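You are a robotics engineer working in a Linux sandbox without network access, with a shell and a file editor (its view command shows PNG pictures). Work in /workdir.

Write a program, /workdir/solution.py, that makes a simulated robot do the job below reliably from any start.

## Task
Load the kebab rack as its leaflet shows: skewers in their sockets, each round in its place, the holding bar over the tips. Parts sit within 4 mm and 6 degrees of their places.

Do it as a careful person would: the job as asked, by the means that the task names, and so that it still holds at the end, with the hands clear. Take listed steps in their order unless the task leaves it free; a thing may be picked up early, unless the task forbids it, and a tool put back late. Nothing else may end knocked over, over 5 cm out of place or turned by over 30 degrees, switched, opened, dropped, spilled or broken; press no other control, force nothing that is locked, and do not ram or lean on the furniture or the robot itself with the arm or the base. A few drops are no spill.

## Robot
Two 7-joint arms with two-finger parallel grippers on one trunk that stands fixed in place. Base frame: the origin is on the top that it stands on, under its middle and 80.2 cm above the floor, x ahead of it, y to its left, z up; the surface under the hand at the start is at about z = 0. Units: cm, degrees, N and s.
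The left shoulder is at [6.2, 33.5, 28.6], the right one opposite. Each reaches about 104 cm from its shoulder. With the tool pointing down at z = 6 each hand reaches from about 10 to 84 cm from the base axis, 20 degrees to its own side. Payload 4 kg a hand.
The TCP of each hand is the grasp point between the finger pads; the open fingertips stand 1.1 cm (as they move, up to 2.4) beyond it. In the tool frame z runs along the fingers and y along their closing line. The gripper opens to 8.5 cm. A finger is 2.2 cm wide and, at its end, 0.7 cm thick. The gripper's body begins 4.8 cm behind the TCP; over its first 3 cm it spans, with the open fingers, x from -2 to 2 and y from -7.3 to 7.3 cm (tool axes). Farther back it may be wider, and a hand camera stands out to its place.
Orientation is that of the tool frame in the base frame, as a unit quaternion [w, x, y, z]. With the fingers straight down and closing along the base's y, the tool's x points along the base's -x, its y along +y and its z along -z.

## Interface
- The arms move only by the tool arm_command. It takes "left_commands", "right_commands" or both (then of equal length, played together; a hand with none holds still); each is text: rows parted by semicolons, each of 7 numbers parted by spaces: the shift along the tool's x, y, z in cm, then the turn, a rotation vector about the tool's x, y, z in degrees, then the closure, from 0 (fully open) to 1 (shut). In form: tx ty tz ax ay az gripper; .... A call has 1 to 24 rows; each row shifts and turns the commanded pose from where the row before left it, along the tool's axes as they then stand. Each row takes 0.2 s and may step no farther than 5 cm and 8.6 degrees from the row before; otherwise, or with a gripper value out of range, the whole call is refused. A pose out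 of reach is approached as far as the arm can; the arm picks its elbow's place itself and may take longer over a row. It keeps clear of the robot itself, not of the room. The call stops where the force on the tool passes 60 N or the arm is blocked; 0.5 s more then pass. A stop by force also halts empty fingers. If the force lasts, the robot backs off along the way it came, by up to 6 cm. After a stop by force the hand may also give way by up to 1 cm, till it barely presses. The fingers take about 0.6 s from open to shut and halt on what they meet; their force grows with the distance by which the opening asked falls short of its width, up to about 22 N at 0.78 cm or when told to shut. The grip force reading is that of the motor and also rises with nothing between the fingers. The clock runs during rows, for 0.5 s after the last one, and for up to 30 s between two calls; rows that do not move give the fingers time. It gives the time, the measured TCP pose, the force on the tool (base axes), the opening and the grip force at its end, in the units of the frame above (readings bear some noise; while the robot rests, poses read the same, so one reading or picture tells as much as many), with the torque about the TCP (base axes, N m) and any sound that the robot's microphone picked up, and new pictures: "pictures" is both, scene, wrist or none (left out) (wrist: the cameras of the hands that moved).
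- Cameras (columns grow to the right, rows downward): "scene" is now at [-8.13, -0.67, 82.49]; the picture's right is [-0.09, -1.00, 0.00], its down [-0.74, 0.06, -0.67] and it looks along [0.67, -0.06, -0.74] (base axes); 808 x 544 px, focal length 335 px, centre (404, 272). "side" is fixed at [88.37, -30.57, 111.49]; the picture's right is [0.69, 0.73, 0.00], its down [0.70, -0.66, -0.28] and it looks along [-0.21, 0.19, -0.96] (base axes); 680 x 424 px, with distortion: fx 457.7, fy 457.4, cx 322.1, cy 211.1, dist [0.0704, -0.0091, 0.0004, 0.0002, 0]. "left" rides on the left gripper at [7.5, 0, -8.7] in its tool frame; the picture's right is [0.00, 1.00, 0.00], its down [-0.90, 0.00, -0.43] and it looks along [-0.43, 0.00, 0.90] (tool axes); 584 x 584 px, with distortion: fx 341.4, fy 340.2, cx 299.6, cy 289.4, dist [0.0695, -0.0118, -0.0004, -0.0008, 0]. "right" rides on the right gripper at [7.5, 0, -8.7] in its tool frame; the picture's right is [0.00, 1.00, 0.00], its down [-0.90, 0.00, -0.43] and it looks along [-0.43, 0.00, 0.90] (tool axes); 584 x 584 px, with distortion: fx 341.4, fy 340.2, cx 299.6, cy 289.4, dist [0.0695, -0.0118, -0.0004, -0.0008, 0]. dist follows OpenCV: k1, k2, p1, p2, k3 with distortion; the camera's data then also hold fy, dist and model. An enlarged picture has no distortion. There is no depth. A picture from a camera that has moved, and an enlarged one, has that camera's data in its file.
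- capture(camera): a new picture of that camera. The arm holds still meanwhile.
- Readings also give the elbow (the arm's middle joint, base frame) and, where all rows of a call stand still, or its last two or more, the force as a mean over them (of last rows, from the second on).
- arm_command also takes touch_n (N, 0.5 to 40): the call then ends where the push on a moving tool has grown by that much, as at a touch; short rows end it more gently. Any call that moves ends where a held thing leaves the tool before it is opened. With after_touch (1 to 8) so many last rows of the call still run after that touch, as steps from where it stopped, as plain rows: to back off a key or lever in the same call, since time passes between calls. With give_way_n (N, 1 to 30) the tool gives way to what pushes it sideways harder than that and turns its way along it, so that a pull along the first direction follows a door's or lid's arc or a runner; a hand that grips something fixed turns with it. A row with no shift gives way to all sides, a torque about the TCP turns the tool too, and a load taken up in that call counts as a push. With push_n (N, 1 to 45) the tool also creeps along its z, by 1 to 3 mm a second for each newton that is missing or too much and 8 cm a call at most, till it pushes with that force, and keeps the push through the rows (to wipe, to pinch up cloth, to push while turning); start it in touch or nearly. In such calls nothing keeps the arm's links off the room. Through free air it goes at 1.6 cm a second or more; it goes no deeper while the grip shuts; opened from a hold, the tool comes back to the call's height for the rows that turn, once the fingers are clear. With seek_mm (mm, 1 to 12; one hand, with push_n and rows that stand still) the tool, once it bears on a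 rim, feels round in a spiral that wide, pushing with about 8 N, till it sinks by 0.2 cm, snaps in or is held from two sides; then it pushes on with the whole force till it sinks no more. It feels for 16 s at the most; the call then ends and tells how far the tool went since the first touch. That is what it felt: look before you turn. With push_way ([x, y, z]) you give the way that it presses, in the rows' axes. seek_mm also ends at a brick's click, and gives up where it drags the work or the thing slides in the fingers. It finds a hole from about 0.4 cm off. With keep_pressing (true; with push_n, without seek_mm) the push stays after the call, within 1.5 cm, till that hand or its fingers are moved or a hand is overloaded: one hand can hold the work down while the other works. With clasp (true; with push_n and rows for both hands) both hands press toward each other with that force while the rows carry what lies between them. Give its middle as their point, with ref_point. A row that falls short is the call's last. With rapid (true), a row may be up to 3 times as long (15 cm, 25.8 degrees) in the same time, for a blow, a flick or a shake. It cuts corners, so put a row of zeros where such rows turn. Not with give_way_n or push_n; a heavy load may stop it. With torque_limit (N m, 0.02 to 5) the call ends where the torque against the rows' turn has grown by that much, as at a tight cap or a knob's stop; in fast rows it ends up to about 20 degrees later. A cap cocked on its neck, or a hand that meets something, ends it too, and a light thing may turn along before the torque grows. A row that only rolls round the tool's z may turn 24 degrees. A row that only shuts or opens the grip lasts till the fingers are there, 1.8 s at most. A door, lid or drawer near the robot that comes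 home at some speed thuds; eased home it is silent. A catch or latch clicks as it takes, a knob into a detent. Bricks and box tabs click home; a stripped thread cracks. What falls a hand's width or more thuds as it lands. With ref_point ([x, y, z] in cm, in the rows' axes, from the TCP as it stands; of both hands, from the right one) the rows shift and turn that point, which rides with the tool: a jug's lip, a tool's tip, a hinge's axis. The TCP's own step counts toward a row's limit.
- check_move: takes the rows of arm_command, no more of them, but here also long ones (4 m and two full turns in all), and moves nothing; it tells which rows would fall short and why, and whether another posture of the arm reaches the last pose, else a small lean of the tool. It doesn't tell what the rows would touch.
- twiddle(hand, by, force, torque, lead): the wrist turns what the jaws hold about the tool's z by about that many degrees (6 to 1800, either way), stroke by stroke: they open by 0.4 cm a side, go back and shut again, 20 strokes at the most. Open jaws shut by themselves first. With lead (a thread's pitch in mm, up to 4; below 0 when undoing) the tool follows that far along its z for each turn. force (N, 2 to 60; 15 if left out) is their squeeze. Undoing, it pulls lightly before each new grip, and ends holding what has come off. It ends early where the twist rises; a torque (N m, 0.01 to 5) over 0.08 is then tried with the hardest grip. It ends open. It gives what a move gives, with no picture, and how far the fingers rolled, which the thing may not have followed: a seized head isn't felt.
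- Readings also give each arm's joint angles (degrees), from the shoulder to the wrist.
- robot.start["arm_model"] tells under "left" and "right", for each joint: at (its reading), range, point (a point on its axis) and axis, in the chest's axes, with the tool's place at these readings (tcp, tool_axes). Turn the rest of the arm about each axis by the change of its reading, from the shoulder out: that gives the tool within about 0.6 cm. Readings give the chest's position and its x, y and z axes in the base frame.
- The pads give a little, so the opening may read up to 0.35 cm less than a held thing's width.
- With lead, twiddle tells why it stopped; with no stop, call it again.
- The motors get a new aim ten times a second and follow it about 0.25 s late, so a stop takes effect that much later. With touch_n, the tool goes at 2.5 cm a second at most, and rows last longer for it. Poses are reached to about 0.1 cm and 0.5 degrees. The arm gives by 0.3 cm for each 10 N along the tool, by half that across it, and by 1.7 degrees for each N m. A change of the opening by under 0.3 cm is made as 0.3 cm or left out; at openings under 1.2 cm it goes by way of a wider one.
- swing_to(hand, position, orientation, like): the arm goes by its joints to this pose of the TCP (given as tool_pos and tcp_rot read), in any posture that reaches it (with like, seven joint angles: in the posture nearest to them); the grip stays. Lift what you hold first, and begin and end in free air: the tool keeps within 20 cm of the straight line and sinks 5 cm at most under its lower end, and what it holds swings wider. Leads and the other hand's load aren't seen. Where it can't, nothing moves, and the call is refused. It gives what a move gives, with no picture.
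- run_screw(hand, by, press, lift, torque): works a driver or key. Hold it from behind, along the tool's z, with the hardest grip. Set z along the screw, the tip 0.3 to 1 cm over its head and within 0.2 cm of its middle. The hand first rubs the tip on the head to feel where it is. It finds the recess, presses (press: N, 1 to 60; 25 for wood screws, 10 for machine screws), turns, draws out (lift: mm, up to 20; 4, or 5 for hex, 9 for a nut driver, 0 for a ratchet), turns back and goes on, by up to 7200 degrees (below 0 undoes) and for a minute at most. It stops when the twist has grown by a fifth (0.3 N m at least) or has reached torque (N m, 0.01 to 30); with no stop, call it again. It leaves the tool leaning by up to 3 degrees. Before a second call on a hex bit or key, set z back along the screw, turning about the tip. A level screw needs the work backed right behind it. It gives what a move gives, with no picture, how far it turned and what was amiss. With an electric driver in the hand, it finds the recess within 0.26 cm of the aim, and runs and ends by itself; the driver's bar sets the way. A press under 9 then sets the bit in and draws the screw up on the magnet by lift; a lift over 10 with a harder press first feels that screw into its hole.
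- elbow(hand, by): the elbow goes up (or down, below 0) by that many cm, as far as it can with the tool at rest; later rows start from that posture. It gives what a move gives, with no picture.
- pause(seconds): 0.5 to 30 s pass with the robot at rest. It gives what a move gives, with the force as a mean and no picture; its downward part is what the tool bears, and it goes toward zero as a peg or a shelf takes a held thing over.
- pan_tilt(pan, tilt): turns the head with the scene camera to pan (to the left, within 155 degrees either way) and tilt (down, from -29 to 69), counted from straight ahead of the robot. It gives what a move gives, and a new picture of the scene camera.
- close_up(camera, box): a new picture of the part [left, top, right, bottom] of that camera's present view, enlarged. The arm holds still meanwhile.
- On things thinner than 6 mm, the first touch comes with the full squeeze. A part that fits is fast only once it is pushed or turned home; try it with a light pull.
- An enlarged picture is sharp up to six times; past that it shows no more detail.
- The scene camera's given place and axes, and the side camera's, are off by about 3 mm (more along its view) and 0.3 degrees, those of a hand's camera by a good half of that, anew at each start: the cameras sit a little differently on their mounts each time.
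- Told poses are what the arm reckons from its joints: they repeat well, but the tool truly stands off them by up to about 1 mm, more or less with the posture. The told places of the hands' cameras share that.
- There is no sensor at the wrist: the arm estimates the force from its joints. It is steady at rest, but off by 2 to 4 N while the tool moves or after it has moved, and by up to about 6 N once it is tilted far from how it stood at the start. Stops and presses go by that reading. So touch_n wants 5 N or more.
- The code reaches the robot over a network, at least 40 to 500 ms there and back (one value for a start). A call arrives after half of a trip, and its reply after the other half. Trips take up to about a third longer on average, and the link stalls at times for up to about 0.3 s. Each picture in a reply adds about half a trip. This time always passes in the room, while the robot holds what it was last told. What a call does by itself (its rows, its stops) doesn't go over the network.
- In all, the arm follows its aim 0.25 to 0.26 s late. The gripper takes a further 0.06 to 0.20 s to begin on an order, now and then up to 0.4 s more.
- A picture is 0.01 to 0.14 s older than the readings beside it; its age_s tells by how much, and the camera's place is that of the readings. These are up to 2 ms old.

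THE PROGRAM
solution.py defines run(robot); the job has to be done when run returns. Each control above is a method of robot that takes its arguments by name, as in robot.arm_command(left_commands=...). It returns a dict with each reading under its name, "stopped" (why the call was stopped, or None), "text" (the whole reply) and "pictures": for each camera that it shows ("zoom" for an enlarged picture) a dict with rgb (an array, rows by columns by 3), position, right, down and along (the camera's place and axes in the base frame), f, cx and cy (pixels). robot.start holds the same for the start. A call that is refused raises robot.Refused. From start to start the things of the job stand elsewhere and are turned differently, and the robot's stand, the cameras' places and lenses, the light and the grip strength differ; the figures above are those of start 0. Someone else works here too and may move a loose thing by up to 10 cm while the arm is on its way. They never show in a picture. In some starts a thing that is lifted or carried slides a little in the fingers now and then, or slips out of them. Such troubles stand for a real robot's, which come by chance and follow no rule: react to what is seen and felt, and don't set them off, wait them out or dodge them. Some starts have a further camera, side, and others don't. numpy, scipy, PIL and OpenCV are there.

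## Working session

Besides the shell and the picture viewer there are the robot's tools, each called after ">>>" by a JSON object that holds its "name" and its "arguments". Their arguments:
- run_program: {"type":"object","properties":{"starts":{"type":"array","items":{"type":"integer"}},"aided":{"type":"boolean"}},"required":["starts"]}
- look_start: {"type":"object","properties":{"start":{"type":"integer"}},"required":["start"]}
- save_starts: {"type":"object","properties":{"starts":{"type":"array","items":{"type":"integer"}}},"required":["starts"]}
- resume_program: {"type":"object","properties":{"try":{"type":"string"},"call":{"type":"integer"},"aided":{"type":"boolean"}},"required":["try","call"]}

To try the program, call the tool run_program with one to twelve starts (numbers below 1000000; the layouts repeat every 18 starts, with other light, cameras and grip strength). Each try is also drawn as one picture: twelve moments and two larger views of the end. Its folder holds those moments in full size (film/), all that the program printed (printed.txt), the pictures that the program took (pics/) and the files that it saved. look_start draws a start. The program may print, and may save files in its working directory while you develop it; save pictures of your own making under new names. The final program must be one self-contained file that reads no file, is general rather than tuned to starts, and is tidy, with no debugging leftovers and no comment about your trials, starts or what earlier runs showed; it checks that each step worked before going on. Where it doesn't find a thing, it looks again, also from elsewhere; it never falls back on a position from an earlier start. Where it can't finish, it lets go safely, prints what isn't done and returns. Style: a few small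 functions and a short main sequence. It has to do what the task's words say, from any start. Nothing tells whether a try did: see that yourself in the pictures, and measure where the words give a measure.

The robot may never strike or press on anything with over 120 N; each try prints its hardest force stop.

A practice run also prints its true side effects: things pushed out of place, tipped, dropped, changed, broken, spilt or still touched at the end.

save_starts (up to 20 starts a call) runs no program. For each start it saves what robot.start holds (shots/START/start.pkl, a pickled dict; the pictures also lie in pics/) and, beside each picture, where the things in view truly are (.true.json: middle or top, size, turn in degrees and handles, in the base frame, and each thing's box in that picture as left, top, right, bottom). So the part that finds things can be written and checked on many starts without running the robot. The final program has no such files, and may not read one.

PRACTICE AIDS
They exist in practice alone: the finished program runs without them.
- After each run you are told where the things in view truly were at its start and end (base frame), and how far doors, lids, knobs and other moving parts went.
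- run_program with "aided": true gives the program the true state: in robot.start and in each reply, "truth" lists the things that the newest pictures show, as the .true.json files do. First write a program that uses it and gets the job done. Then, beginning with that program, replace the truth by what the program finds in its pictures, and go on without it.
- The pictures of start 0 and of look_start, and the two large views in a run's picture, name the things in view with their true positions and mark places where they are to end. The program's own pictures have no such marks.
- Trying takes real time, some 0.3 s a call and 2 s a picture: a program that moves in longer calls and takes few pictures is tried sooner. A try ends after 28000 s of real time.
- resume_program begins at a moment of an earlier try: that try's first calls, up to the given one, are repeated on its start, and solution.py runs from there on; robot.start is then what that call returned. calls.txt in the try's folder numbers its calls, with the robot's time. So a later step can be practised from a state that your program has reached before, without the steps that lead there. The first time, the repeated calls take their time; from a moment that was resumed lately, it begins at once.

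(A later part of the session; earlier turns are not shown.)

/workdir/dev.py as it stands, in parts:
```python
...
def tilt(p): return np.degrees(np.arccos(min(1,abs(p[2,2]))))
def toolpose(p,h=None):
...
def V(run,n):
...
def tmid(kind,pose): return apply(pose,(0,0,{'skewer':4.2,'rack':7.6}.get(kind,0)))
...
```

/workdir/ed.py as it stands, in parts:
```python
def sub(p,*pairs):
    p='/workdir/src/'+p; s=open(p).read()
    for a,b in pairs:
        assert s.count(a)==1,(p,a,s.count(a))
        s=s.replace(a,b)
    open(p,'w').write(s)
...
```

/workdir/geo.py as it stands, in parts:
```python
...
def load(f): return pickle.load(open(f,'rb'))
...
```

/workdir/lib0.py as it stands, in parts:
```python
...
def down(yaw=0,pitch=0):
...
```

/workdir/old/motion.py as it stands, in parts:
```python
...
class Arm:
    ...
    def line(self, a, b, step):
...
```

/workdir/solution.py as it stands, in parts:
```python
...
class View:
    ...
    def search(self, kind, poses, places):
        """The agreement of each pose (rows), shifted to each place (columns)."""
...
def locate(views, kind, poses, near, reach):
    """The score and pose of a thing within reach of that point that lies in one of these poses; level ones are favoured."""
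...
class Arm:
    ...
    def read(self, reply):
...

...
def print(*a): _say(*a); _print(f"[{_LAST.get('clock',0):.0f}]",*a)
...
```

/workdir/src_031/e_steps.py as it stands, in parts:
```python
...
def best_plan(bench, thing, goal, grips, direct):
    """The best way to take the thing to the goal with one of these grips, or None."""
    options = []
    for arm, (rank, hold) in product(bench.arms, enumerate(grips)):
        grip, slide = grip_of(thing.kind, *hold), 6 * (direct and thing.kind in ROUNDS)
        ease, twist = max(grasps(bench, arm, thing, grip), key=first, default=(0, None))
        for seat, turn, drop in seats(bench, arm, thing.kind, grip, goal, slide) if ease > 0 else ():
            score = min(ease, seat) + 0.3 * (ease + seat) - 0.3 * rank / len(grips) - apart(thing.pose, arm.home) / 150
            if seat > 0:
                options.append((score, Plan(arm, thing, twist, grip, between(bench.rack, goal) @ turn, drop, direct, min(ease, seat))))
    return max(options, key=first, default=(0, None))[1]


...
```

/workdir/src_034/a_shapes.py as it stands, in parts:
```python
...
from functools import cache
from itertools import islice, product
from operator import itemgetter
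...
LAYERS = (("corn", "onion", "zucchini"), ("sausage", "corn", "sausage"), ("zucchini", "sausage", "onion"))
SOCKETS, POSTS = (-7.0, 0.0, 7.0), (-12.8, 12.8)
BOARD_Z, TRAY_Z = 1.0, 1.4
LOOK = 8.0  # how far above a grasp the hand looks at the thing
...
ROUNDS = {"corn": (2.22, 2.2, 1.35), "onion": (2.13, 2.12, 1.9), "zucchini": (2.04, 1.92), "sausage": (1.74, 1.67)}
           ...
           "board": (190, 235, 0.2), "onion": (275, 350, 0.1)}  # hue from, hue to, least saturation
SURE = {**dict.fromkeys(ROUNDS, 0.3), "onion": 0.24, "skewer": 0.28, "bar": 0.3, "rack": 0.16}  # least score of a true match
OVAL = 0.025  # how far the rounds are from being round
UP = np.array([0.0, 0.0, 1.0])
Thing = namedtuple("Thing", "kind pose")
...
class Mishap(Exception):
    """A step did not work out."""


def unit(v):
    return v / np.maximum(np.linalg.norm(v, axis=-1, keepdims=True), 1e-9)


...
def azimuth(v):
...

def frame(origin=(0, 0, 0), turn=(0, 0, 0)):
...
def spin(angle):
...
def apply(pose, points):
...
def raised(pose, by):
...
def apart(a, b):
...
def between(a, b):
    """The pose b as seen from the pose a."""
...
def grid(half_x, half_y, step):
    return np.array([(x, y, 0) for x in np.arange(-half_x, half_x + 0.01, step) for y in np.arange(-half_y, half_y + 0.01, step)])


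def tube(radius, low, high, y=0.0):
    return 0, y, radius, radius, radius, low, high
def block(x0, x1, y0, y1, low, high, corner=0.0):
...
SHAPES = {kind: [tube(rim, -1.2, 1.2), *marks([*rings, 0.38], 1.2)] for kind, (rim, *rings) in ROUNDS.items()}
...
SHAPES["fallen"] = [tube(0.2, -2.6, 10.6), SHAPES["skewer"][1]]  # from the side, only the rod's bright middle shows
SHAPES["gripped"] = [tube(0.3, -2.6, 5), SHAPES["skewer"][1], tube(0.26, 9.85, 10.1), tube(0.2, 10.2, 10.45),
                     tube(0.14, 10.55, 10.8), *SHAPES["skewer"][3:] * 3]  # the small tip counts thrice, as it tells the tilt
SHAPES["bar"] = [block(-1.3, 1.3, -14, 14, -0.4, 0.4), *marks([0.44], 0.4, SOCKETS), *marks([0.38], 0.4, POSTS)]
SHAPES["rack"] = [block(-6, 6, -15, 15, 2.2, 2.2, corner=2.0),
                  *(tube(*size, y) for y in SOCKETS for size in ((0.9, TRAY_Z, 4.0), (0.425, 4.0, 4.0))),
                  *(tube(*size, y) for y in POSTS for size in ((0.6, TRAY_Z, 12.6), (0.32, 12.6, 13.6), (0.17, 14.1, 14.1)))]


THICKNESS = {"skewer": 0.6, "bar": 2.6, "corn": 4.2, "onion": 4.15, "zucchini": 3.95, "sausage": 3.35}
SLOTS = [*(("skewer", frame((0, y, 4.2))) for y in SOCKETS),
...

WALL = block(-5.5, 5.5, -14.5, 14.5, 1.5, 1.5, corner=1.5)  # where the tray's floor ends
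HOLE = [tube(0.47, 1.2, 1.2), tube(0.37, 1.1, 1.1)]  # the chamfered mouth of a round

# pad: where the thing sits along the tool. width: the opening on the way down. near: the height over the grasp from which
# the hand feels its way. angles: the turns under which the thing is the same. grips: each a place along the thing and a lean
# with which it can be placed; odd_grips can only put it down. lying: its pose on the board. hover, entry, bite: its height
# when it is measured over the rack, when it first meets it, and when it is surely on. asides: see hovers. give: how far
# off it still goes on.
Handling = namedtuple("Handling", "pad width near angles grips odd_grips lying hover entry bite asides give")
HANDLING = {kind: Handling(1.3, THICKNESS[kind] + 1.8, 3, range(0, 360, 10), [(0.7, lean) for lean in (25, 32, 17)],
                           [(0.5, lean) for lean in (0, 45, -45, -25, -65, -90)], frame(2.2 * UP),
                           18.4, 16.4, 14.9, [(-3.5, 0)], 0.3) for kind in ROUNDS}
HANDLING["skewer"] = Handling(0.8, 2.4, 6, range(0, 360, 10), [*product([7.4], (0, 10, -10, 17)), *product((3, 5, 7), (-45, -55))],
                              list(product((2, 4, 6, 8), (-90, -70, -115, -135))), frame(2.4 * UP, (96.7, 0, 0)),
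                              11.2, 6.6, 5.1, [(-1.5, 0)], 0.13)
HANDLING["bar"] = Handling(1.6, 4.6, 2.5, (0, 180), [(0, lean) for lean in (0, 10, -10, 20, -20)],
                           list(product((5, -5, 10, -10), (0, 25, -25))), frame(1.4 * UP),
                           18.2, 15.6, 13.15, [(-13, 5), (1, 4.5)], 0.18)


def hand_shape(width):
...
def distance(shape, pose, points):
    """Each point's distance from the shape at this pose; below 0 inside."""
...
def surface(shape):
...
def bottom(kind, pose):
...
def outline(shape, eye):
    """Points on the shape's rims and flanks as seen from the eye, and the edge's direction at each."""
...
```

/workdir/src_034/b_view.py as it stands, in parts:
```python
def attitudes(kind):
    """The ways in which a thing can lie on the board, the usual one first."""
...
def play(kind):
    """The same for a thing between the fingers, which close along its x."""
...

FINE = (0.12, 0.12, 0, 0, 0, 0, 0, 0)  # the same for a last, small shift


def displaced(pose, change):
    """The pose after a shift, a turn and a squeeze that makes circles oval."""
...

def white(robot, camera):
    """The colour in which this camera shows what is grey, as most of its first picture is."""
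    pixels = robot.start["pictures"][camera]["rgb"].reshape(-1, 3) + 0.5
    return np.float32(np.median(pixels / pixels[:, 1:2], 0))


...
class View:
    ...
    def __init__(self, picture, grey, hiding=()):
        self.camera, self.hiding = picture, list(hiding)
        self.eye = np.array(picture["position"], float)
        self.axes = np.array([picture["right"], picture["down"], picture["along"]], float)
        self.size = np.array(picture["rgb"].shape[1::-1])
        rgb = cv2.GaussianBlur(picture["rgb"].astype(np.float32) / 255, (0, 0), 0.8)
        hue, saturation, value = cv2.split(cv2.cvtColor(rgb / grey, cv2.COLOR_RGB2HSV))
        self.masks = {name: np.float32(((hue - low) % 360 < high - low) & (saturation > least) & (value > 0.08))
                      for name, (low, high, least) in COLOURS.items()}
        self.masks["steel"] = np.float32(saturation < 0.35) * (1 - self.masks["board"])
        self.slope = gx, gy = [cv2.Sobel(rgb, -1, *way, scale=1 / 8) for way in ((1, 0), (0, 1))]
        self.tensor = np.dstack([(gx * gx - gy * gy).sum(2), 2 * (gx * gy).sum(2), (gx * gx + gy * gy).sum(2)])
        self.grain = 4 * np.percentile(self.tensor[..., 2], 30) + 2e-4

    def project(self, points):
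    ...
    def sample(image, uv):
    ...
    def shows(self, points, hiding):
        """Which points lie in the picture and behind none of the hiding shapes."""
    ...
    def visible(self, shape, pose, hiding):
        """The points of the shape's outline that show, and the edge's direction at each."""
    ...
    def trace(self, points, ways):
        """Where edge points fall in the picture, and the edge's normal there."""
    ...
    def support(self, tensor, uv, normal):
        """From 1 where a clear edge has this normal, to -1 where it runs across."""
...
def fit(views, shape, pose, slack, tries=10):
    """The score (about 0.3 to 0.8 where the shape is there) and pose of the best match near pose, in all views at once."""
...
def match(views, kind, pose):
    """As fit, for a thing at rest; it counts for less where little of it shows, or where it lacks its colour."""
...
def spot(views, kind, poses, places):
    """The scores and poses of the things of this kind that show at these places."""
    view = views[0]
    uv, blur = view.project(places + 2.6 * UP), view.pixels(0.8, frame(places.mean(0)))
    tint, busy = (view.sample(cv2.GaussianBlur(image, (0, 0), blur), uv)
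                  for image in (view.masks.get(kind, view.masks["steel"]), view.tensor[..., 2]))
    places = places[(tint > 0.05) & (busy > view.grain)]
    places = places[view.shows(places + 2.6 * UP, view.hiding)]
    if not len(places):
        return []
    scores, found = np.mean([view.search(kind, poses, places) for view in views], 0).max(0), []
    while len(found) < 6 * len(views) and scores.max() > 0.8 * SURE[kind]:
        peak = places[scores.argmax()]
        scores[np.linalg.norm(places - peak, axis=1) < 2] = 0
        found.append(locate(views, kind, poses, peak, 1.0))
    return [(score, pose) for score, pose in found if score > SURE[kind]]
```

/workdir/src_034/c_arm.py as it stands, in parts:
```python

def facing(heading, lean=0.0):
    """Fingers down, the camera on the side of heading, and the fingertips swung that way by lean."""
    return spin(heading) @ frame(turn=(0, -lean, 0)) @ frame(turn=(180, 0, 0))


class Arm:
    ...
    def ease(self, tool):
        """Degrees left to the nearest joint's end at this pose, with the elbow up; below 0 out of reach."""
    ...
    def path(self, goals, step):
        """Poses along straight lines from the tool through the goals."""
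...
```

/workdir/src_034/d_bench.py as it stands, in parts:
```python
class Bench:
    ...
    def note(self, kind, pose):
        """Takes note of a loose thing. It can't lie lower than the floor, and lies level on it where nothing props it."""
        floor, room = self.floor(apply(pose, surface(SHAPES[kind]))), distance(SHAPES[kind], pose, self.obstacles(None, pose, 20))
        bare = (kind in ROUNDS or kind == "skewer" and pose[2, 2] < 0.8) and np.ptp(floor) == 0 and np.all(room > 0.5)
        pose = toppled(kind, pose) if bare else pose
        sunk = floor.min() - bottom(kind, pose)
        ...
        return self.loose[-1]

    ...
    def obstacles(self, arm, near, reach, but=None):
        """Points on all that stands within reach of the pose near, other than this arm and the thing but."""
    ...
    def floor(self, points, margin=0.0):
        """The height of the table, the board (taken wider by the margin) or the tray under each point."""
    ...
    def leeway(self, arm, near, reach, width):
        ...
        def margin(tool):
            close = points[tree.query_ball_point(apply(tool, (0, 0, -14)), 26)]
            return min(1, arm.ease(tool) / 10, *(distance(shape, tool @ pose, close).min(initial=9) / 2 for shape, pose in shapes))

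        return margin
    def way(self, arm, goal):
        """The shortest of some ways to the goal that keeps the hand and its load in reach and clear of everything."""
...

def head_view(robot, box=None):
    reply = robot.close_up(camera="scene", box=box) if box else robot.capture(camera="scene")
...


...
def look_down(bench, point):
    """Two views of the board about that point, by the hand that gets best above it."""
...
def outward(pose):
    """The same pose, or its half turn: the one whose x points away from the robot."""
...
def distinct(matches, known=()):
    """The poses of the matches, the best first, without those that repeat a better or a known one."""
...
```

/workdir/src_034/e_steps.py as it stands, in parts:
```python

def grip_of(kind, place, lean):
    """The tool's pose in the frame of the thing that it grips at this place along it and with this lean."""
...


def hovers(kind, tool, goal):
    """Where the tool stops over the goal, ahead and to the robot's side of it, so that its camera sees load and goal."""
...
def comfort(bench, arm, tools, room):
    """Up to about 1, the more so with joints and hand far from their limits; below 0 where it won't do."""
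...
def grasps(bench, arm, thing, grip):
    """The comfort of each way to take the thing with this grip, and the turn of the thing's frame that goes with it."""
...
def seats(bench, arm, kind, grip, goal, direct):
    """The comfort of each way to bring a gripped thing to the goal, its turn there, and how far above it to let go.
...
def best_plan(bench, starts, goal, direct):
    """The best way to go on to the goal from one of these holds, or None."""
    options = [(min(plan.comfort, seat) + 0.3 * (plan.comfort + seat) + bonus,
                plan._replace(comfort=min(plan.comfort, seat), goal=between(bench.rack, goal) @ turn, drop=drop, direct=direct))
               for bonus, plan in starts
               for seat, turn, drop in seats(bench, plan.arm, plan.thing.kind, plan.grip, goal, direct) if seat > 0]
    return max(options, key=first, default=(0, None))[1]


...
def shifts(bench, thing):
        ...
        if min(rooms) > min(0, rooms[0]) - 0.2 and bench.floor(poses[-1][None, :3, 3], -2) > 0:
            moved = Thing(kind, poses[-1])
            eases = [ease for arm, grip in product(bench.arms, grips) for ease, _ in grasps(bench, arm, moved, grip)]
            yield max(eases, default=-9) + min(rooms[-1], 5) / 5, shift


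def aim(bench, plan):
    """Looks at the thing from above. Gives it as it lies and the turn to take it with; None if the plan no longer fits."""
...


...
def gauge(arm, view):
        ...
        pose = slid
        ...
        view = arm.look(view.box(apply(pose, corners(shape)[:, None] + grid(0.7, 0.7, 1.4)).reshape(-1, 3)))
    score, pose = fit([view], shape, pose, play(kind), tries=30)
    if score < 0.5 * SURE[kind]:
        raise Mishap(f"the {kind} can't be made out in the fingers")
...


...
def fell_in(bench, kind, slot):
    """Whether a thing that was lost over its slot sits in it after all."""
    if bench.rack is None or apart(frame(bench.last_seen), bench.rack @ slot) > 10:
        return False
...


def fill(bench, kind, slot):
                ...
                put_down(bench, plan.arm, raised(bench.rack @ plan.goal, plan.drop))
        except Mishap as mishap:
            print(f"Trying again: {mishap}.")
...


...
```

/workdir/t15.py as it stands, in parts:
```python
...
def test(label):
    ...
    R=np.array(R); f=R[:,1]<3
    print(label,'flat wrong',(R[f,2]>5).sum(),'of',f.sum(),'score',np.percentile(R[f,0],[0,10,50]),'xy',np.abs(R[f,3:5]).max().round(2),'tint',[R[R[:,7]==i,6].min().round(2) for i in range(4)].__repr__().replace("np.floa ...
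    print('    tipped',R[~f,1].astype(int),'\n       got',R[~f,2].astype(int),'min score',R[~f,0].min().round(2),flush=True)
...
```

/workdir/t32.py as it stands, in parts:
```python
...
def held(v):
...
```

```bash
cd /workdir && cat ed.py && cat > /tmp/e1.py <<'EOF'
import sys; sys.path.insert(0,'/workdir')
from ed import *
sub('a_shapes.py',
('''SURE = {**dict.fromkeys(ROUNDS, 0.3), "onion": 0.24, "skewer": 0.28, "bar": 0.3, "rack": 0.16}  # least score of a true match
''','''# The least score of a true match.
SURE = {"corn": 0.3, "onion": 0.24, "zucchini": 0.3, "sausage": 0.3, "skewer": 0.28, "bar": 0.3, "rack": 0.16}
'''),
('''    """A step did not work out."""


def unit''','''    """A step did not work out."""


# Poses

def unit'''),
('''    return np.array([(x, y, 0) for x in np.arange(-half_x, half_x + 0.01, step) for y in np.arange(-half_y, half_y + 0.01, step)])


def tube''','''    return np.array(list(product(*(np.arange(-half, half + 0.01, step) for half in (half_x, half_y)), [0])))


# The things' shapes and how they are handled

def tube'''),
('''(0.17, 14.1, 14.1)))]


THICKNESS''','''(0.17, 14.1, 14.1)))]
WALL = block(-5.5, 5.5, -14.5, 14.5, 1.5, 1.5, corner=1.5)  # where the tray's floor ends
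HOLE = [tube(0.47, 1.2, 1.2), tube(0.37, 1.1, 1.1)]  # the chamfered mouth of a round
THICKNESS'''),
('''
WALL = block(-5.5, 5.5, -14.5, 14.5, 1.5, 1.5, corner=1.5)  # where the tray's floor ends
HOLE = [tube(0.47, 1.2, 1.2), tube(0.37, 1.1, 1.1)]  # the chamfered mouth of a round

# pad: where the thing sits along the tool. width: the opening on the way down. near: the height over the grasp from which
# the hand feels its way. angles: the turns under which the thing is the same. grips: each a place along the thing and a lean
# with which it can be placed; odd_grips can only put it down. lying: its pose on the board. hover, entry, bite: its height
# when it is measured over the rack, when it first meets it, and when it is surely on. asides: see hovers. give: how far
# off it still goes on.
Handling = namedtuple("Handling", "pad width near angles grips odd_grips lying hover entry bite asides give")
HANDLING = {kind: Handling(1.3, THICKNESS[kind] + 1.8, 3, range(0, 360, 10), [(0.7, lean) for lean in (25, 32, 17)],
                           [(0.5, lean) for lean in (0, 45, -45, -25, -65, -90)], frame(2.2 * UP),
                           18.4, 16.4, 14.9, [(-3.5, 0)], 0.3) for kind in ROUNDS}
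HANDLING["skewer"] = Handling(0.8, 2.4, 6, range(0, 360, 10), [*product([7.4], (0, 10, -10, 17)), *product((3, 5, 7), (-45, -55))],
                              list(product((2, 4, 6, 8), (-90, -70, -115, -135))), frame(2.4 * UP, (96.7, 0, 0)),
                              11.2, 6.6, 5.1, [(-1.5, 0)], 0.13)
HANDLING["bar"] = Handling(1.6, 4.6, 2.5, (0, 180), [(0, lean) for lean in (0, 10, -10, 20, -20)],
                           list(product((5, -5, 10, -10), (0, 25, -25))), frame(1.4 * UP),
                           18.2, 15.6, 13.15, [(-13, 5), (1, 4.5)], 0.18)
''','''
Handling = namedtuple("Handling", [
    "pad",  # where the thing sits along the tool
    "width",  # the opening on the way down
    "near",  # the height over the grasp from which the hand feels its way
    "angles",  # the turns under which the thing is the same
    "grips",  # each a place along the thing and a lean of the tool with which it can be placed
    "odd_grips",  # those with which it can only be put down
    "lying",  # its pose on the board
    "hover", "entry", "bite",  # its height when it is measured over the rack, when it first meets it, and when it is on
    "asides",  # how far ahead of its slot, and to the side, it is measured
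    "give",  # how far off it still goes on
])
HANDLING = {kind: Handling(
    pad=1.3, width=THICKNESS[kind] + 1.8, near=3, angles=range(0, 360, 10), lying=frame(2.2 * UP),
    grips=[*product([0.7], (25, 32, 17))], odd_grips=[*product([0.5], (0, 45, -45, -25, -65, -90))],
    hover=18.4, entry=16.4, bite=14.9, asides=[(-3.5, 0)], give=0.3) for kind in ROUNDS}
HANDLING["skewer"] = Handling(
    pad=0.8, width=2.4, near=6, angles=range(0, 360, 10), lying=frame(2.4 * UP, (96.7, 0, 0)),
    grips=[*product([7.4], (0, 10, -10, 17)), *product((3, 5, 7), (-45, -55))],
    odd_grips=[*product((2, 4, 6, 8), (-90, -70, -115, -135))],
    hover=11.2, entry=6.6, bite=5.1, asides=[(-1.5, 0)], give=0.13)
HANDLING["bar"] = Handling(
    pad=1.6, width=4.6, near=2.5, angles=(0, 180), lying=frame(1.4 * UP),
    grips=[*product([0], (0, 10, -10, 20, -20))], odd_grips=[*product((5, -5, 10, -10), (0, 25, -25))],
    hover=18.2, entry=15.6, bite=13.15, asides=[(-13, 5), (1, 4.5)], give=0.18)
'''))
sub('b_view.py',
('''def white(robot, camera):''','''# Finding shapes in pictures

def white(robot, camera):'''),
('''FINE = (0.12, 0.12, 0, 0, 0, 0, 0, 0)  # the same for a last, small shift


''',''))
sub('a_shapes.py',('''UP = np.array''','''FINE = (0.12, 0.12, 0, 0, 0, 0, 0, 0)  # the slack of a last, small shift
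UP = np.array'''))
sub('c_arm.py',('''def facing(''','''# The arms and the table

def facing('''))
sub('d_bench.py',
('''        floor, room = self.floor(apply(pose, surface(SHAPES[kind]))), distance(SHAPES[kind], pose, self.obstacles(None, pose, 20))
''','''        floor = self.floor(apply(pose, surface(SHAPES[kind])))
        room = distance(SHAPES[kind], pose, self.obstacles(None, pose, 20))
'''),
('''            return min(1, arm.ease(tool) / 10, *(distance(shape, tool @ pose, close).min(initial=9) / 2 for shape, pose in shapes))
''','''            room = min(distance(shape, tool @ pose, close).min(initial=9) for shape, pose in shapes)
            return min(1, arm.ease(tool) / 10, room / 2)
'''),
('''def head_view(''','''# Looking for things

def head_view('''))
sub('e_steps.py',
('''def grip_of(''','''# Planning

def grip_of('''),
('''def aim(''','''# The steps

def aim('''),
('''    options = [(min(plan.comfort, seat) + 0.3 * (plan.comfort + seat) + bonus,
                plan._replace(comfort=min(plan.comfort, seat), goal=between(bench.rack, goal) @ turn, drop=drop, direct=direct))
               for bonus, plan in starts
               for seat, turn, drop in seats(bench, plan.arm, plan.thing.kind, plan.grip, goal, direct) if seat > 0]
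    return max(options, key=first, default=(0, None))[1]
''','''    options = []
    for bonus, plan in starts:
        for seat, turn, drop in seats(bench, plan.arm, plan.thing.kind, plan.grip, goal, direct):
            if (least := min(plan.comfort, seat)) > 0:
                options.append((least + 0.3 * (plan.comfort + seat) + bonus,
                                plan._replace(comfort=least, goal=between(bench.rack, goal) @ turn, drop=drop, direct=direct)))
    return max(options, key=first, default=(0, None))[1]
'''),
('''            moved = Thing(kind, poses[-1])
            eases = [ease for arm, grip in product(bench.arms, grips) for ease, _ in grasps(bench, arm, moved, grip)]
''','''            shifted = Thing(kind, poses[-1])
            eases = [ease for arm, grip in product(bench.arms, grips) for ease, _ in grasps(bench, arm, shifted, grip)]
'''),
('''    score, pose = fit([view], shape, pose, play(kind), tries=30)
    if score < 0.5''','''    tight = play(kind) * (1.5, 1, 0.5, 0.2, 1, 1, 1, 1)
    score, pose = max((fit([view], shape, pose, leeway, tries=30) for leeway in (play(kind), tight)), key=first)
    if score < 0.5'''),
('''    if bench.rack is None or apart(frame''','''    if bench.rack is None or bench.last_seen is None or apart(frame'''),
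('''        except Mishap as mishap:''','''        except (Mishap, bench.robot.Refused) as mishap:'''))
EOF
python /tmp/e1.py && ./mk.sh final && awk 'length>124 {print FILENAME": "FNR": "length}' solution.py | wc -l; awk 'length>126 {print FNR": "length": "$0}' solution.py; python -m pyflakes solution.py; python -m pycodestyle --max-line-length=130 solution.py | head
```

```text
def sub(p,*pairs):
    p='/workdir/src/'+p; s=open(p).read()
    for a,b in pairs:
        assert s.count(a)==1,(p,a,s.count(a))
        s=s.replace(a,b)
    open(p,'w').write(s)
def cut(p,a,b,new):
    p='/workdir/src/'+p; s=open(p).read(); i=s.index(a); j=s.index(b,i+1) if b else len(s)
    open(p,'w').write(s[:i]+new+s[j:])
1210 solution.py
8
229: 129:         heights = {tilt: BOARD_Z + abs(frame(turn=(0, tilt, 0))[2, :3]) @ (ROUNDS[kind][0], 0, 1.2) for tilt in (18, 35, 60, 90)}
930: 127:     """For each arm and grip that can take the thing: a bonus for the earlier grips and the nearer arm, and how it is taken."""
945: 127:                                 plan._replace(comfort=least, goal=between(bench.rack, goal) @ turn, drop=drop, direct=direct)))
1007: 129:     start = max(starts, key=lambda tool: min(0.15, *(margin(raised(tool, by)) for by in range(5))) - apart(tool, arm.pose) / 100)
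python3.13: No module named pyflakes
python3.13: No module named pycodestyle
```

```bash
cd /workdir && awk 'length>122 {print FNR": "length": "$0}' solution.py; cat > t45.py <<'EOF'
from t32 import *
import sys,dev
old={}; exec(''.join(open(f).read() for f in sorted(glob.glob('/workdir/src_034/[a-y]_*.py'))),old)
C=[]
for run in sorted(glob.glob('runs/034_*')):
    run=run[5:]; last=None; lean=None
    for l in open(f'runs/{run}/log.txt'):
        m=re.search(r'PLAN \d+s (\w+).* lean (\d+)',l)
        if m: kind,lean=m[1],int(m[2])
        m=re.search(r'fit #(\d+) (gripped|hole|bar)',l)
        if m and int(m[1])!=last and lean is not None:
            last=int(m[1]); p=pickle.load(open(f'runs/{run}/{last:03d}.pkl','rb'))
            if m[2]=='bar' and p[p['cam']+'_opening']<3: C.append((run,last,last,lean))
            elif m[2]!='bar' and p['f']>400: C.append((run,last-1,last,lean))
class A: pass
N=0
for run,n,n2,lean in C[int(sys.argv[1])::2]:
    v=V(run,n); T=toolpose(v.camera); h=held(v)
    if not h: continue
    k,t=h; L_=np.degrees(np.arcsin(T[2,0])); place={'skewer':7.4,'bar':0}.get(k,0.7)
    if k=='skewer': continue
    z=V(run,n2); R=[]
    for g in (old['gauge'],dev.gauge):
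        a=A(); a.pose=T; a.load=Thing(k,np.linalg.inv(grip_of(k,place,L_))); a.look=lambda box:z
        g(a,v); R.append(T@a.load.pose)
    N+=1
    if np.linalg.norm((R[0]-R[1])[:2,3])>0.08 or abs(tilt(R[0])-tilt(R[1]))>0.7: print(run,n,k,t['tilt'],*[(tmid(k,p)-t['centre'],round(tilt(p),1)) for p in R],flush=True)
print(N)
EOF
(OMP_NUM_THREADS=1 python t45.py 0 > v/a0.txt 2>&1 &  OMP_NUM_THREADS=1 python t45.py 1 > v/a1.txt 2>&1; wait); cat v/a0.txt v/a1.txt | sed 's/array//g;s/np.float64//g'
```

```text
112: 125:                      tube(0.14, 10.55, 10.8), *SHAPES["skewer"][3:] * 3]  # the small tip counts thrice, as it tells the tilt
116: 125:                   *(tube(*size, y) for y in POSTS for size in ((0.6, TRAY_Z, 12.6), (0.32, 12.6, 13.6), (0.17, 14.1, 14.1)))]
121: 126:          *((kind, frame((0, y, 5.6 + 2.4 * level))) for level, layer in enumerate(LAYERS) for y, kind in zip(SOCKETS, layer)),
229: 129:         heights = {tilt: BOARD_Z + abs(frame(turn=(0, tilt, 0))[2, :3]) @ (ROUNDS[kind][0], 0, 1.2) for tilt in (18, 35, 60, 90)}
368: 125:         shown = self.sample(self.masks.get(kind, self.masks["steel"]), self.project(points))[self.shows(points, self.hiding)]
395: 123:         """For each point of an outline: its way to the nearest edge, how each change of pose moves it, and its support."""
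423: 124:         uv, normal = view.trace(apply(pose, points[few] @ turns + changes[:, None, :3]), ways[few] @ turns @ pose[:3, :3].T)
429: 123:     """The score (about 0.3 to 0.8 where the shape is there) and pose of the best match near pose, in all views at once."""
452: 124:     """The score and pose of a thing within reach of that point that lies in one of these poses; level ones are favoured."""
764: 123:     """Whatever isn't bare table behind the board, the leaflet above all, is kept clear of, as is the room off its ends."""
801: 124:         for view, (shape, pose) in product(views, known + [([*bench.loaded, WALL], bench.rack)] * (bench.rack is not None)):
857: 123:     """Whether the views show a thing of this kind in this slot of the rack; one that is stuck above it counts as loose."""
930: 127:     """For each arm and grip that can take the thing: a bonus for the earlier grips and the nearer arm, and how it is taken."""
945: 127:                                 plan._replace(comfort=least, goal=between(bench.rack, goal) @ turn, drop=drop, direct=direct)))
993: 123:     """Looks at the thing from above. Gives it as it lies and the turn to take it with; None if the plan no longer fits."""
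1007: 129:     start = max(starts, key=lambda tool: min(0.15, *(margin(raised(tool, by)) for by in range(5))) - apart(tool, arm.pose) / 100)
60
62
```

```bash
cd /workdir && awk 'length>120 && length<=122 {print FNR": "length": "$0}' solution.py
```

```text
404: 122:     """Draws the outlines of some views, at pose and moved by change, onto their edges; gives the score and the change."""
447: 121:     shown = np.mean([len(view.visible(shape, pose, view.hiding)[0]) for view in views]) / len(outline(shape, 99 + UP)[0])
588: 121:         """A factor for a choice's merit: 1 at first, and more at random after setbacks, so that other ways are tried."""
602: 122:         """Takes note of a loose thing. It can't lie lower than the floor, and lies level on it where nothing props it."""
670: 122:         ways = [[frame(side * across + max(0, top - pose[2, 3]) * UP) @ pose for pose in (line[i], line[-1 - j])] + [goal]
774: 122:     for rough in (outward(pose) for views in sights for pose in distinct(spot(views, "rack", attitudes("rack"), places))):
775: 121:         views, turns = look_down(bench, rough[:3, 3]), [spin(azimuth(rough[:3, 0]) + turn) for turn in (0, -2, 2, -4, 4)]
796: 122:     """Batches of sights of the board: where a thing was last seen, or from the head; then from the hands all along it."""
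876: 121:     """Where the tool stops over the goal, ahead and to the robot's side of it, so that its camera sees load and goal."""
898: 121:             yield comfort(bench, arm, [lifted, raised(lifted, LOOK)], room) * max(0, 1 - 2 * askew - shallow ** 2), twist
910: 122:         if tool[2, 2] < -0.5 and abs(tool[2, 1]) < 0.1 and (sunk := bottom(kind, goal) - bottom(kind, goal @ turn)) < 1.5:
923: 122:     spots = sorted((bench.board @ frame(spot) for spot in grid(*(bench.half - 6), 5)), key=lambda spot: apart(spot, near))
968: 121:     """A way to take the thing to its slot; else to a better spot; else to move a neighbour out of its way; else None."""
```

```bash
cd /workdir && cat > /tmp/e2.py <<'EOF'
import sys; sys.path.insert(0,'/workdir')
from ed import *
sub('a_shapes.py',
('''SHAPES["gripped"] = [tube(0.3, -2.6, 5), SHAPES["skewer"][1], tube(0.26, 9.85, 10.1), tube(0.2, 10.2, 10.45),
                     tube(0.14, 10.55, 10.8), *SHAPES["skewer"][3:] * 3]  # the small tip counts thrice, as it tells the tilt
''','''SHAPES["gripped"] = [tube(0.3, -2.6, 5), SHAPES["skewer"][1], tube(0.26, 9.85, 10.1), tube(0.2, 10.2, 10.45),
                     tube(0.14, 10.55, 10.8), *SHAPES["skewer"][3:] * 3]  # the tip counts thrice, as it tells the tilt
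'''),
('''SHAPES["rack"] = [block(-6, 6, -15, 15, 2.2, 2.2, corner=2.0),
                  *(tube(*size, y) for y in SOCKETS for size in ((0.9, TRAY_Z, 4.0), (0.425, 4.0, 4.0))),
                  *(tube(*size, y) for y in POSTS for size in ((0.6, TRAY_Z, 12.6), (0.32, 12.6, 13.6), (0.17, 14.1, 14.1)))]
''','''SHAPES["rack"] = [
    block(-6, 6, -15, 15, 2.2, 2.2, corner=2.0),
    *(tube(*size, y) for y in SOCKETS for size in ((0.9, TRAY_Z, 4.0), (0.425, 4.0, 4.0))),
    *(tube(*size, y) for y in POSTS for size in ((0.6, TRAY_Z, 12.6), (0.32, 12.6, 13.6), (0.17, 14.1, 14.1)))]
'''),
('''         *((kind, frame((0, y, 5.6 + 2.4 * level))) for level, layer in enumerate(LAYERS) for y, kind in zip(SOCKETS, layer)),
''','''         *((kind, frame((0, y, z))) for z, layer in zip((5.6, 8.0, 10.4), LAYERS) for y, kind in zip(SOCKETS, layer)),
'''))
sub('b_view.py',
('''        heights = {tilt: BOARD_Z + abs(frame(turn=(0, tilt, 0))[2, :3]) @ (ROUNDS[kind][0], 0, 1.2) for tilt in (18, 35, 60, 90)}
''','''        heights = {tilt: BOARD_Z + abs(frame(turn=(0, tilt, 0))[2, :3]) @ (ROUNDS[kind][0], 0, 1.2)
                   for tilt in (18, 35, 60, 90)}
'''),
('''        shown = self.sample(self.masks.get(kind, self.masks["steel"]), self.project(points))[self.shows(points, self.hiding)]
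''','''        shown = self.sample(self.masks[kind], self.project(points))[self.shows(points, self.hiding)]
'''),
('''        self.masks["steel"] = np.float32(saturation < 0.35) * (1 - self.masks["board"])
''','''        steel = np.float32(saturation < 0.35) * (1 - self.masks["board"])
        self.masks.update(skewer=steel, bar=steel, rack=steel)
'''),
('''                  for image in (view.masks.get(kind, view.masks["steel"]), view.tensor[..., 2]))''','''                  for image in (view.masks[kind], view.tensor[..., 2]))'''),
('''"""For each point of an outline: its way to the nearest edge, how each change of pose moves it, and its support."""''',
 '''"""For each point of an outline: its way to the nearest edge, how each change of pose moves it, its support."""'''),
('''        uv, normal = view.trace(apply(pose, points[few] @ turns + changes[:, None, :3]), ways[few] @ turns @ pose[:3, :3].T)
''','''        points, ways = points[few] @ turns + changes[:, None, :3], ways[few] @ turns
        uv, normal = view.trace(apply(pose, points), ways @ pose[:3, :3].T)
'''),
('''"""The score (about 0.3 to 0.8 where the shape is there) and pose of the best match near pose, in all views at once."""''',
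 '''"""The score (about 0.3 to 0.8 where the shape is there) and pose of the best match near pose, in all views."""'''),
('''"""The score and pose of a thing within reach of that point that lies in one of these poses; level ones are favoured."""''',
 '''"""The score and pose of a thing within reach of that point, lying in one of these poses, a level one rather."""'''),
('''"""Draws the outlines of some views, at pose and moved by change, onto their edges; gives the score and the change."""''',
 '''"""Draws the outlines of some views, at pose and moved by change, onto their edges; gives score and change."""'''),
('''    shown = np.mean([len(view.visible(shape, pose, view.hiding)[0]) for view in views]) / len(outline(shape, 99 + UP)[0])
''','''    whole = len(outline(shape, 99 + UP)[0])
    shown = np.mean([len(view.visible(shape, pose, view.hiding)[0]) for view in views]) / whole
'''))
sub('d_bench.py',
('''"""A factor for a choice's merit: 1 at first, and more at random after setbacks, so that other ways are tried."""''',
 '''"""A factor for a choice's merit: 1 at first, and random after setbacks, so that other ways are tried."""'''),
('''"""Takes note of a loose thing. It can't lie lower than the floor, and lies level on it where nothing props it."""''',
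 '''"""Takes note of a loose thing. It can't lie under the floor, and lies level on it where nothing props it."""'''),
('''        ways = [[frame(side * across + max(0, top - pose[2, 3]) * UP) @ pose for pose in (line[i], line[-1 - j])] + [goal]
''','''        ways = [[frame(side * across + max(0, top - via[2, 3]) * UP) @ via for via in (line[i], line[-1 - j])] + [goal]
'''),
('''"""Whatever isn't bare table behind the board, the leaflet above all, is kept clear of, as is the room off its ends."""''',
 '''"""What isn't bare table behind the board, like the leaflet, is kept clear of, as is the room off its ends."""'''),
('''    for rough in (outward(pose) for views in sights for pose in distinct(spot(views, "rack", attitudes("rack"), places))):
        views, turns = look_down(bench, rough[:3, 3]), [spin(azimuth(rough[:3, 0]) + turn) for turn in (0, -2, 2, -4, 4)]
''','''    matches = (distinct(spot(views, "rack", attitudes("rack"), places)) for views in sights)
    for rough in map(outward, chain.from_iterable(matches)):
        views = look_down(bench, rough[:3, 3])
        turns = [spin(azimuth(rough[:3, 0]) + turn) for turn in (0, -2, 2, -4, 4)]
'''),
('''"""Batches of sights of the board: where a thing was last seen, or from the head; then from the hands all along it."""''',
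 '''"""Batches of sights of the board: where a thing was last seen, or from the head; then from above, all along."""'''),
('''        for view, (shape, pose) in product(views, known + [([*bench.loaded, WALL], bench.rack)] * (bench.rack is not None)):
''','''        known += [] if bench.rack is None else [([*bench.loaded, WALL], bench.rack)]
        for view, (shape, pose) in product(views, known):
'''),
('''"""Whether the views show a thing of this kind in this slot of the rack; one that is stuck above it counts as loose."""''',
 '''"""Whether the views show a thing of this kind in this slot of the rack; a bar stuck above it counts as loose."""'''))
sub('a_shapes.py',('import islice, product','import chain, islice, product'))
sub('e_steps.py',
('''"""Where the tool stops over the goal, ahead and to the robot's side of it, so that its camera sees load and goal."""''',
 '''"""Where the tool stops over the goal, ahead of it and to the robot's side, so that it sees load and goal."""'''),
('''            yield comfort(bench, arm, [lifted, raised(lifted, LOOK)], room) * max(0, 1 - 2 * askew - shallow ** 2), twist
''','''            firm = max(0, 1 - 2 * askew - shallow ** 2)
            yield firm * comfort(bench, arm, [lifted, raised(lifted, LOOK)], room), twist
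'''),
('''        if tool[2, 2] < -0.5 and abs(tool[2, 1]) < 0.1 and (sunk := bottom(kind, goal) - bottom(kind, goal @ turn)) < 1.5:
''','''        level = tool[2, 2] < -0.5 and abs(tool[2, 1]) < 0.1
        if level and (sunk := bottom(kind, goal) - bottom(kind, goal @ turn)) < 1.5:
'''),
('''    spots = sorted((bench.board @ frame(spot) for spot in grid(*(bench.half - 6), 5)), key=lambda spot: apart(spot, near))
''','''    spots = [bench.board @ frame(spot) for spot in grid(*(bench.half - 6), 5)]
    spots.sort(key=lambda spot: apart(spot, near))
'''),
('''"""For each arm and grip that can take the thing: a bonus for the earlier grips and the nearer arm, and how it is taken."""''',
 '''"""For each arm and grip that can take the thing: a bonus for earlier grips and the nearer arm, and the plan."""'''),
('''                options.append((least + 0.3 * (plan.comfort + seat) + bonus,
                                plan._replace(comfort=least, goal=between(bench.rack, goal) @ turn, drop=drop, direct=direct)))
''','''                whole = plan._replace(comfort=least, goal=between(bench.rack, goal) @ turn, drop=drop, direct=direct)
                options.append((least + 0.3 * (plan.comfort + seat) + bonus, whole))
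'''),
('''"""A way to take the thing to its slot; else to a better spot; else to move a neighbour out of its way; else None."""''',
 '''"""A way to take the thing to its slot, else to a better spot, else to move a neighbour away; or None."""'''),
('''"""Looks at the thing from above. Gives it as it lies and the turn to take it with; None if the plan no longer fits."""''',
 '''"""Looks at the thing from above. Gives it as it lies, and the turn to take it with if the plan still fits."""'''),
('''    start = max(starts, key=lambda tool: min(0.15, *(margin(raised(tool, by)) for by in range(5))) - apart(tool, arm.pose) / 100)
''','''    merits = [min(0.15, *(margin(raised(tool, by)) for by in range(5))) - apart(tool, arm.pose) / 100 for tool in starts]
    start = starts[np.argmax(merits)]
'''),
('''    score, pose = max((fit([view], shape, pose, leeway, tries=30) for leeway in (play(kind), tight)), key=first)''',
 '''    score, pose = max((fit([view], shape, pose, limits, tries=30) for limits in (play(kind), tight)), key=first)'''))
EOF
python /tmp/e2.py && ./mk.sh final && awk 'length>120 {print FNR": "length": "$0}' solution.py; grep -n '"steel"' src/*.py mock*.py; time OMP_NUM_THREADS=1 python mock.py 0 13
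```

```text
1222 solution.py
1018: 121:     merits = [min(0.15, *(margin(raised(tool, by)) for by in range(5))) - apart(tool, arm.pose) / 100 for tool in starts]
The rack is loaded.
0 13 of 13 calls 202 rows 1401 29s
The rack is loaded.
13 13 of 13 calls 183 rows 1233 42s
real	1m11.505s
user	1m11.273s
sys	0m0.219s
```

```bash
cd /workdir && python - <<'EOF'
import sys; sys.path.insert(0,'/workdir')
from ed import *
sub('e_steps.py',('''    merits = [min(0.15, *(margin(raised(tool, by)) for by in range(5))) - apart(tool, arm.pose) / 100 for tool in starts]
    start = starts[np.argmax(merits)]
''','''    rooms = [min(0.15, *(margin(raised(tool, by)) for by in range(5))) for tool in starts]
    start = starts[np.argmax([room - apart(tool, arm.pose) / 100 for room, tool in zip(rooms, starts)])]
'''))
EOF
./mk.sh final && awk 'length>120' solution.py; cat > t46.py <<'EOF'
from dev import *
run='034_start181'; vs=[V(run,17),V(run,16)]
print(locate(vs,'skewer',attitudes('skewer'),np.array([62.5,27.8,3.6]),3))
v=V(run,3); P=grid(15,15,0.5)+[53,-2,0]
print([(round(s,2),p[:3,3]) for s,p in spot([v],'rack',attitudes('rack'),P)])
EOF
OMP_NUM_THREADS=1 python t46.py; OMP_NUM_THREADS=1 python mock.py 5; grep -n -i -E "start|trial|debug|todo" solution.py | grep -E '#|"""'
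```

```text
1222 solution.py
(np.float64(0.6470688821232699), array([[ 1.  , -0.  ,  0.  , 62.25],
       [ 0.  ,  1.  , -0.  , 28.02],
       [-0.  ,  0.  ,  1.  ,  3.54],
       [ 0.  ,  0.  ,  0.  ,  1.  ]]))
[(np.float64(0.46), array([53.54, -1.95,  0.24])), (np.float64(0.43), array([53.51, -1.95,  0.29])), (np.float64(0.16), array([53.78,  5.08, -0.02])), (np.float64(0.17), array([53.71, -1.96,  0.28])), (np.float64(0.16), array([53.75, -8.97, -0.02]))]
The rack is loaded.
5 13 of 13 calls 213 rows 1509 32s
```

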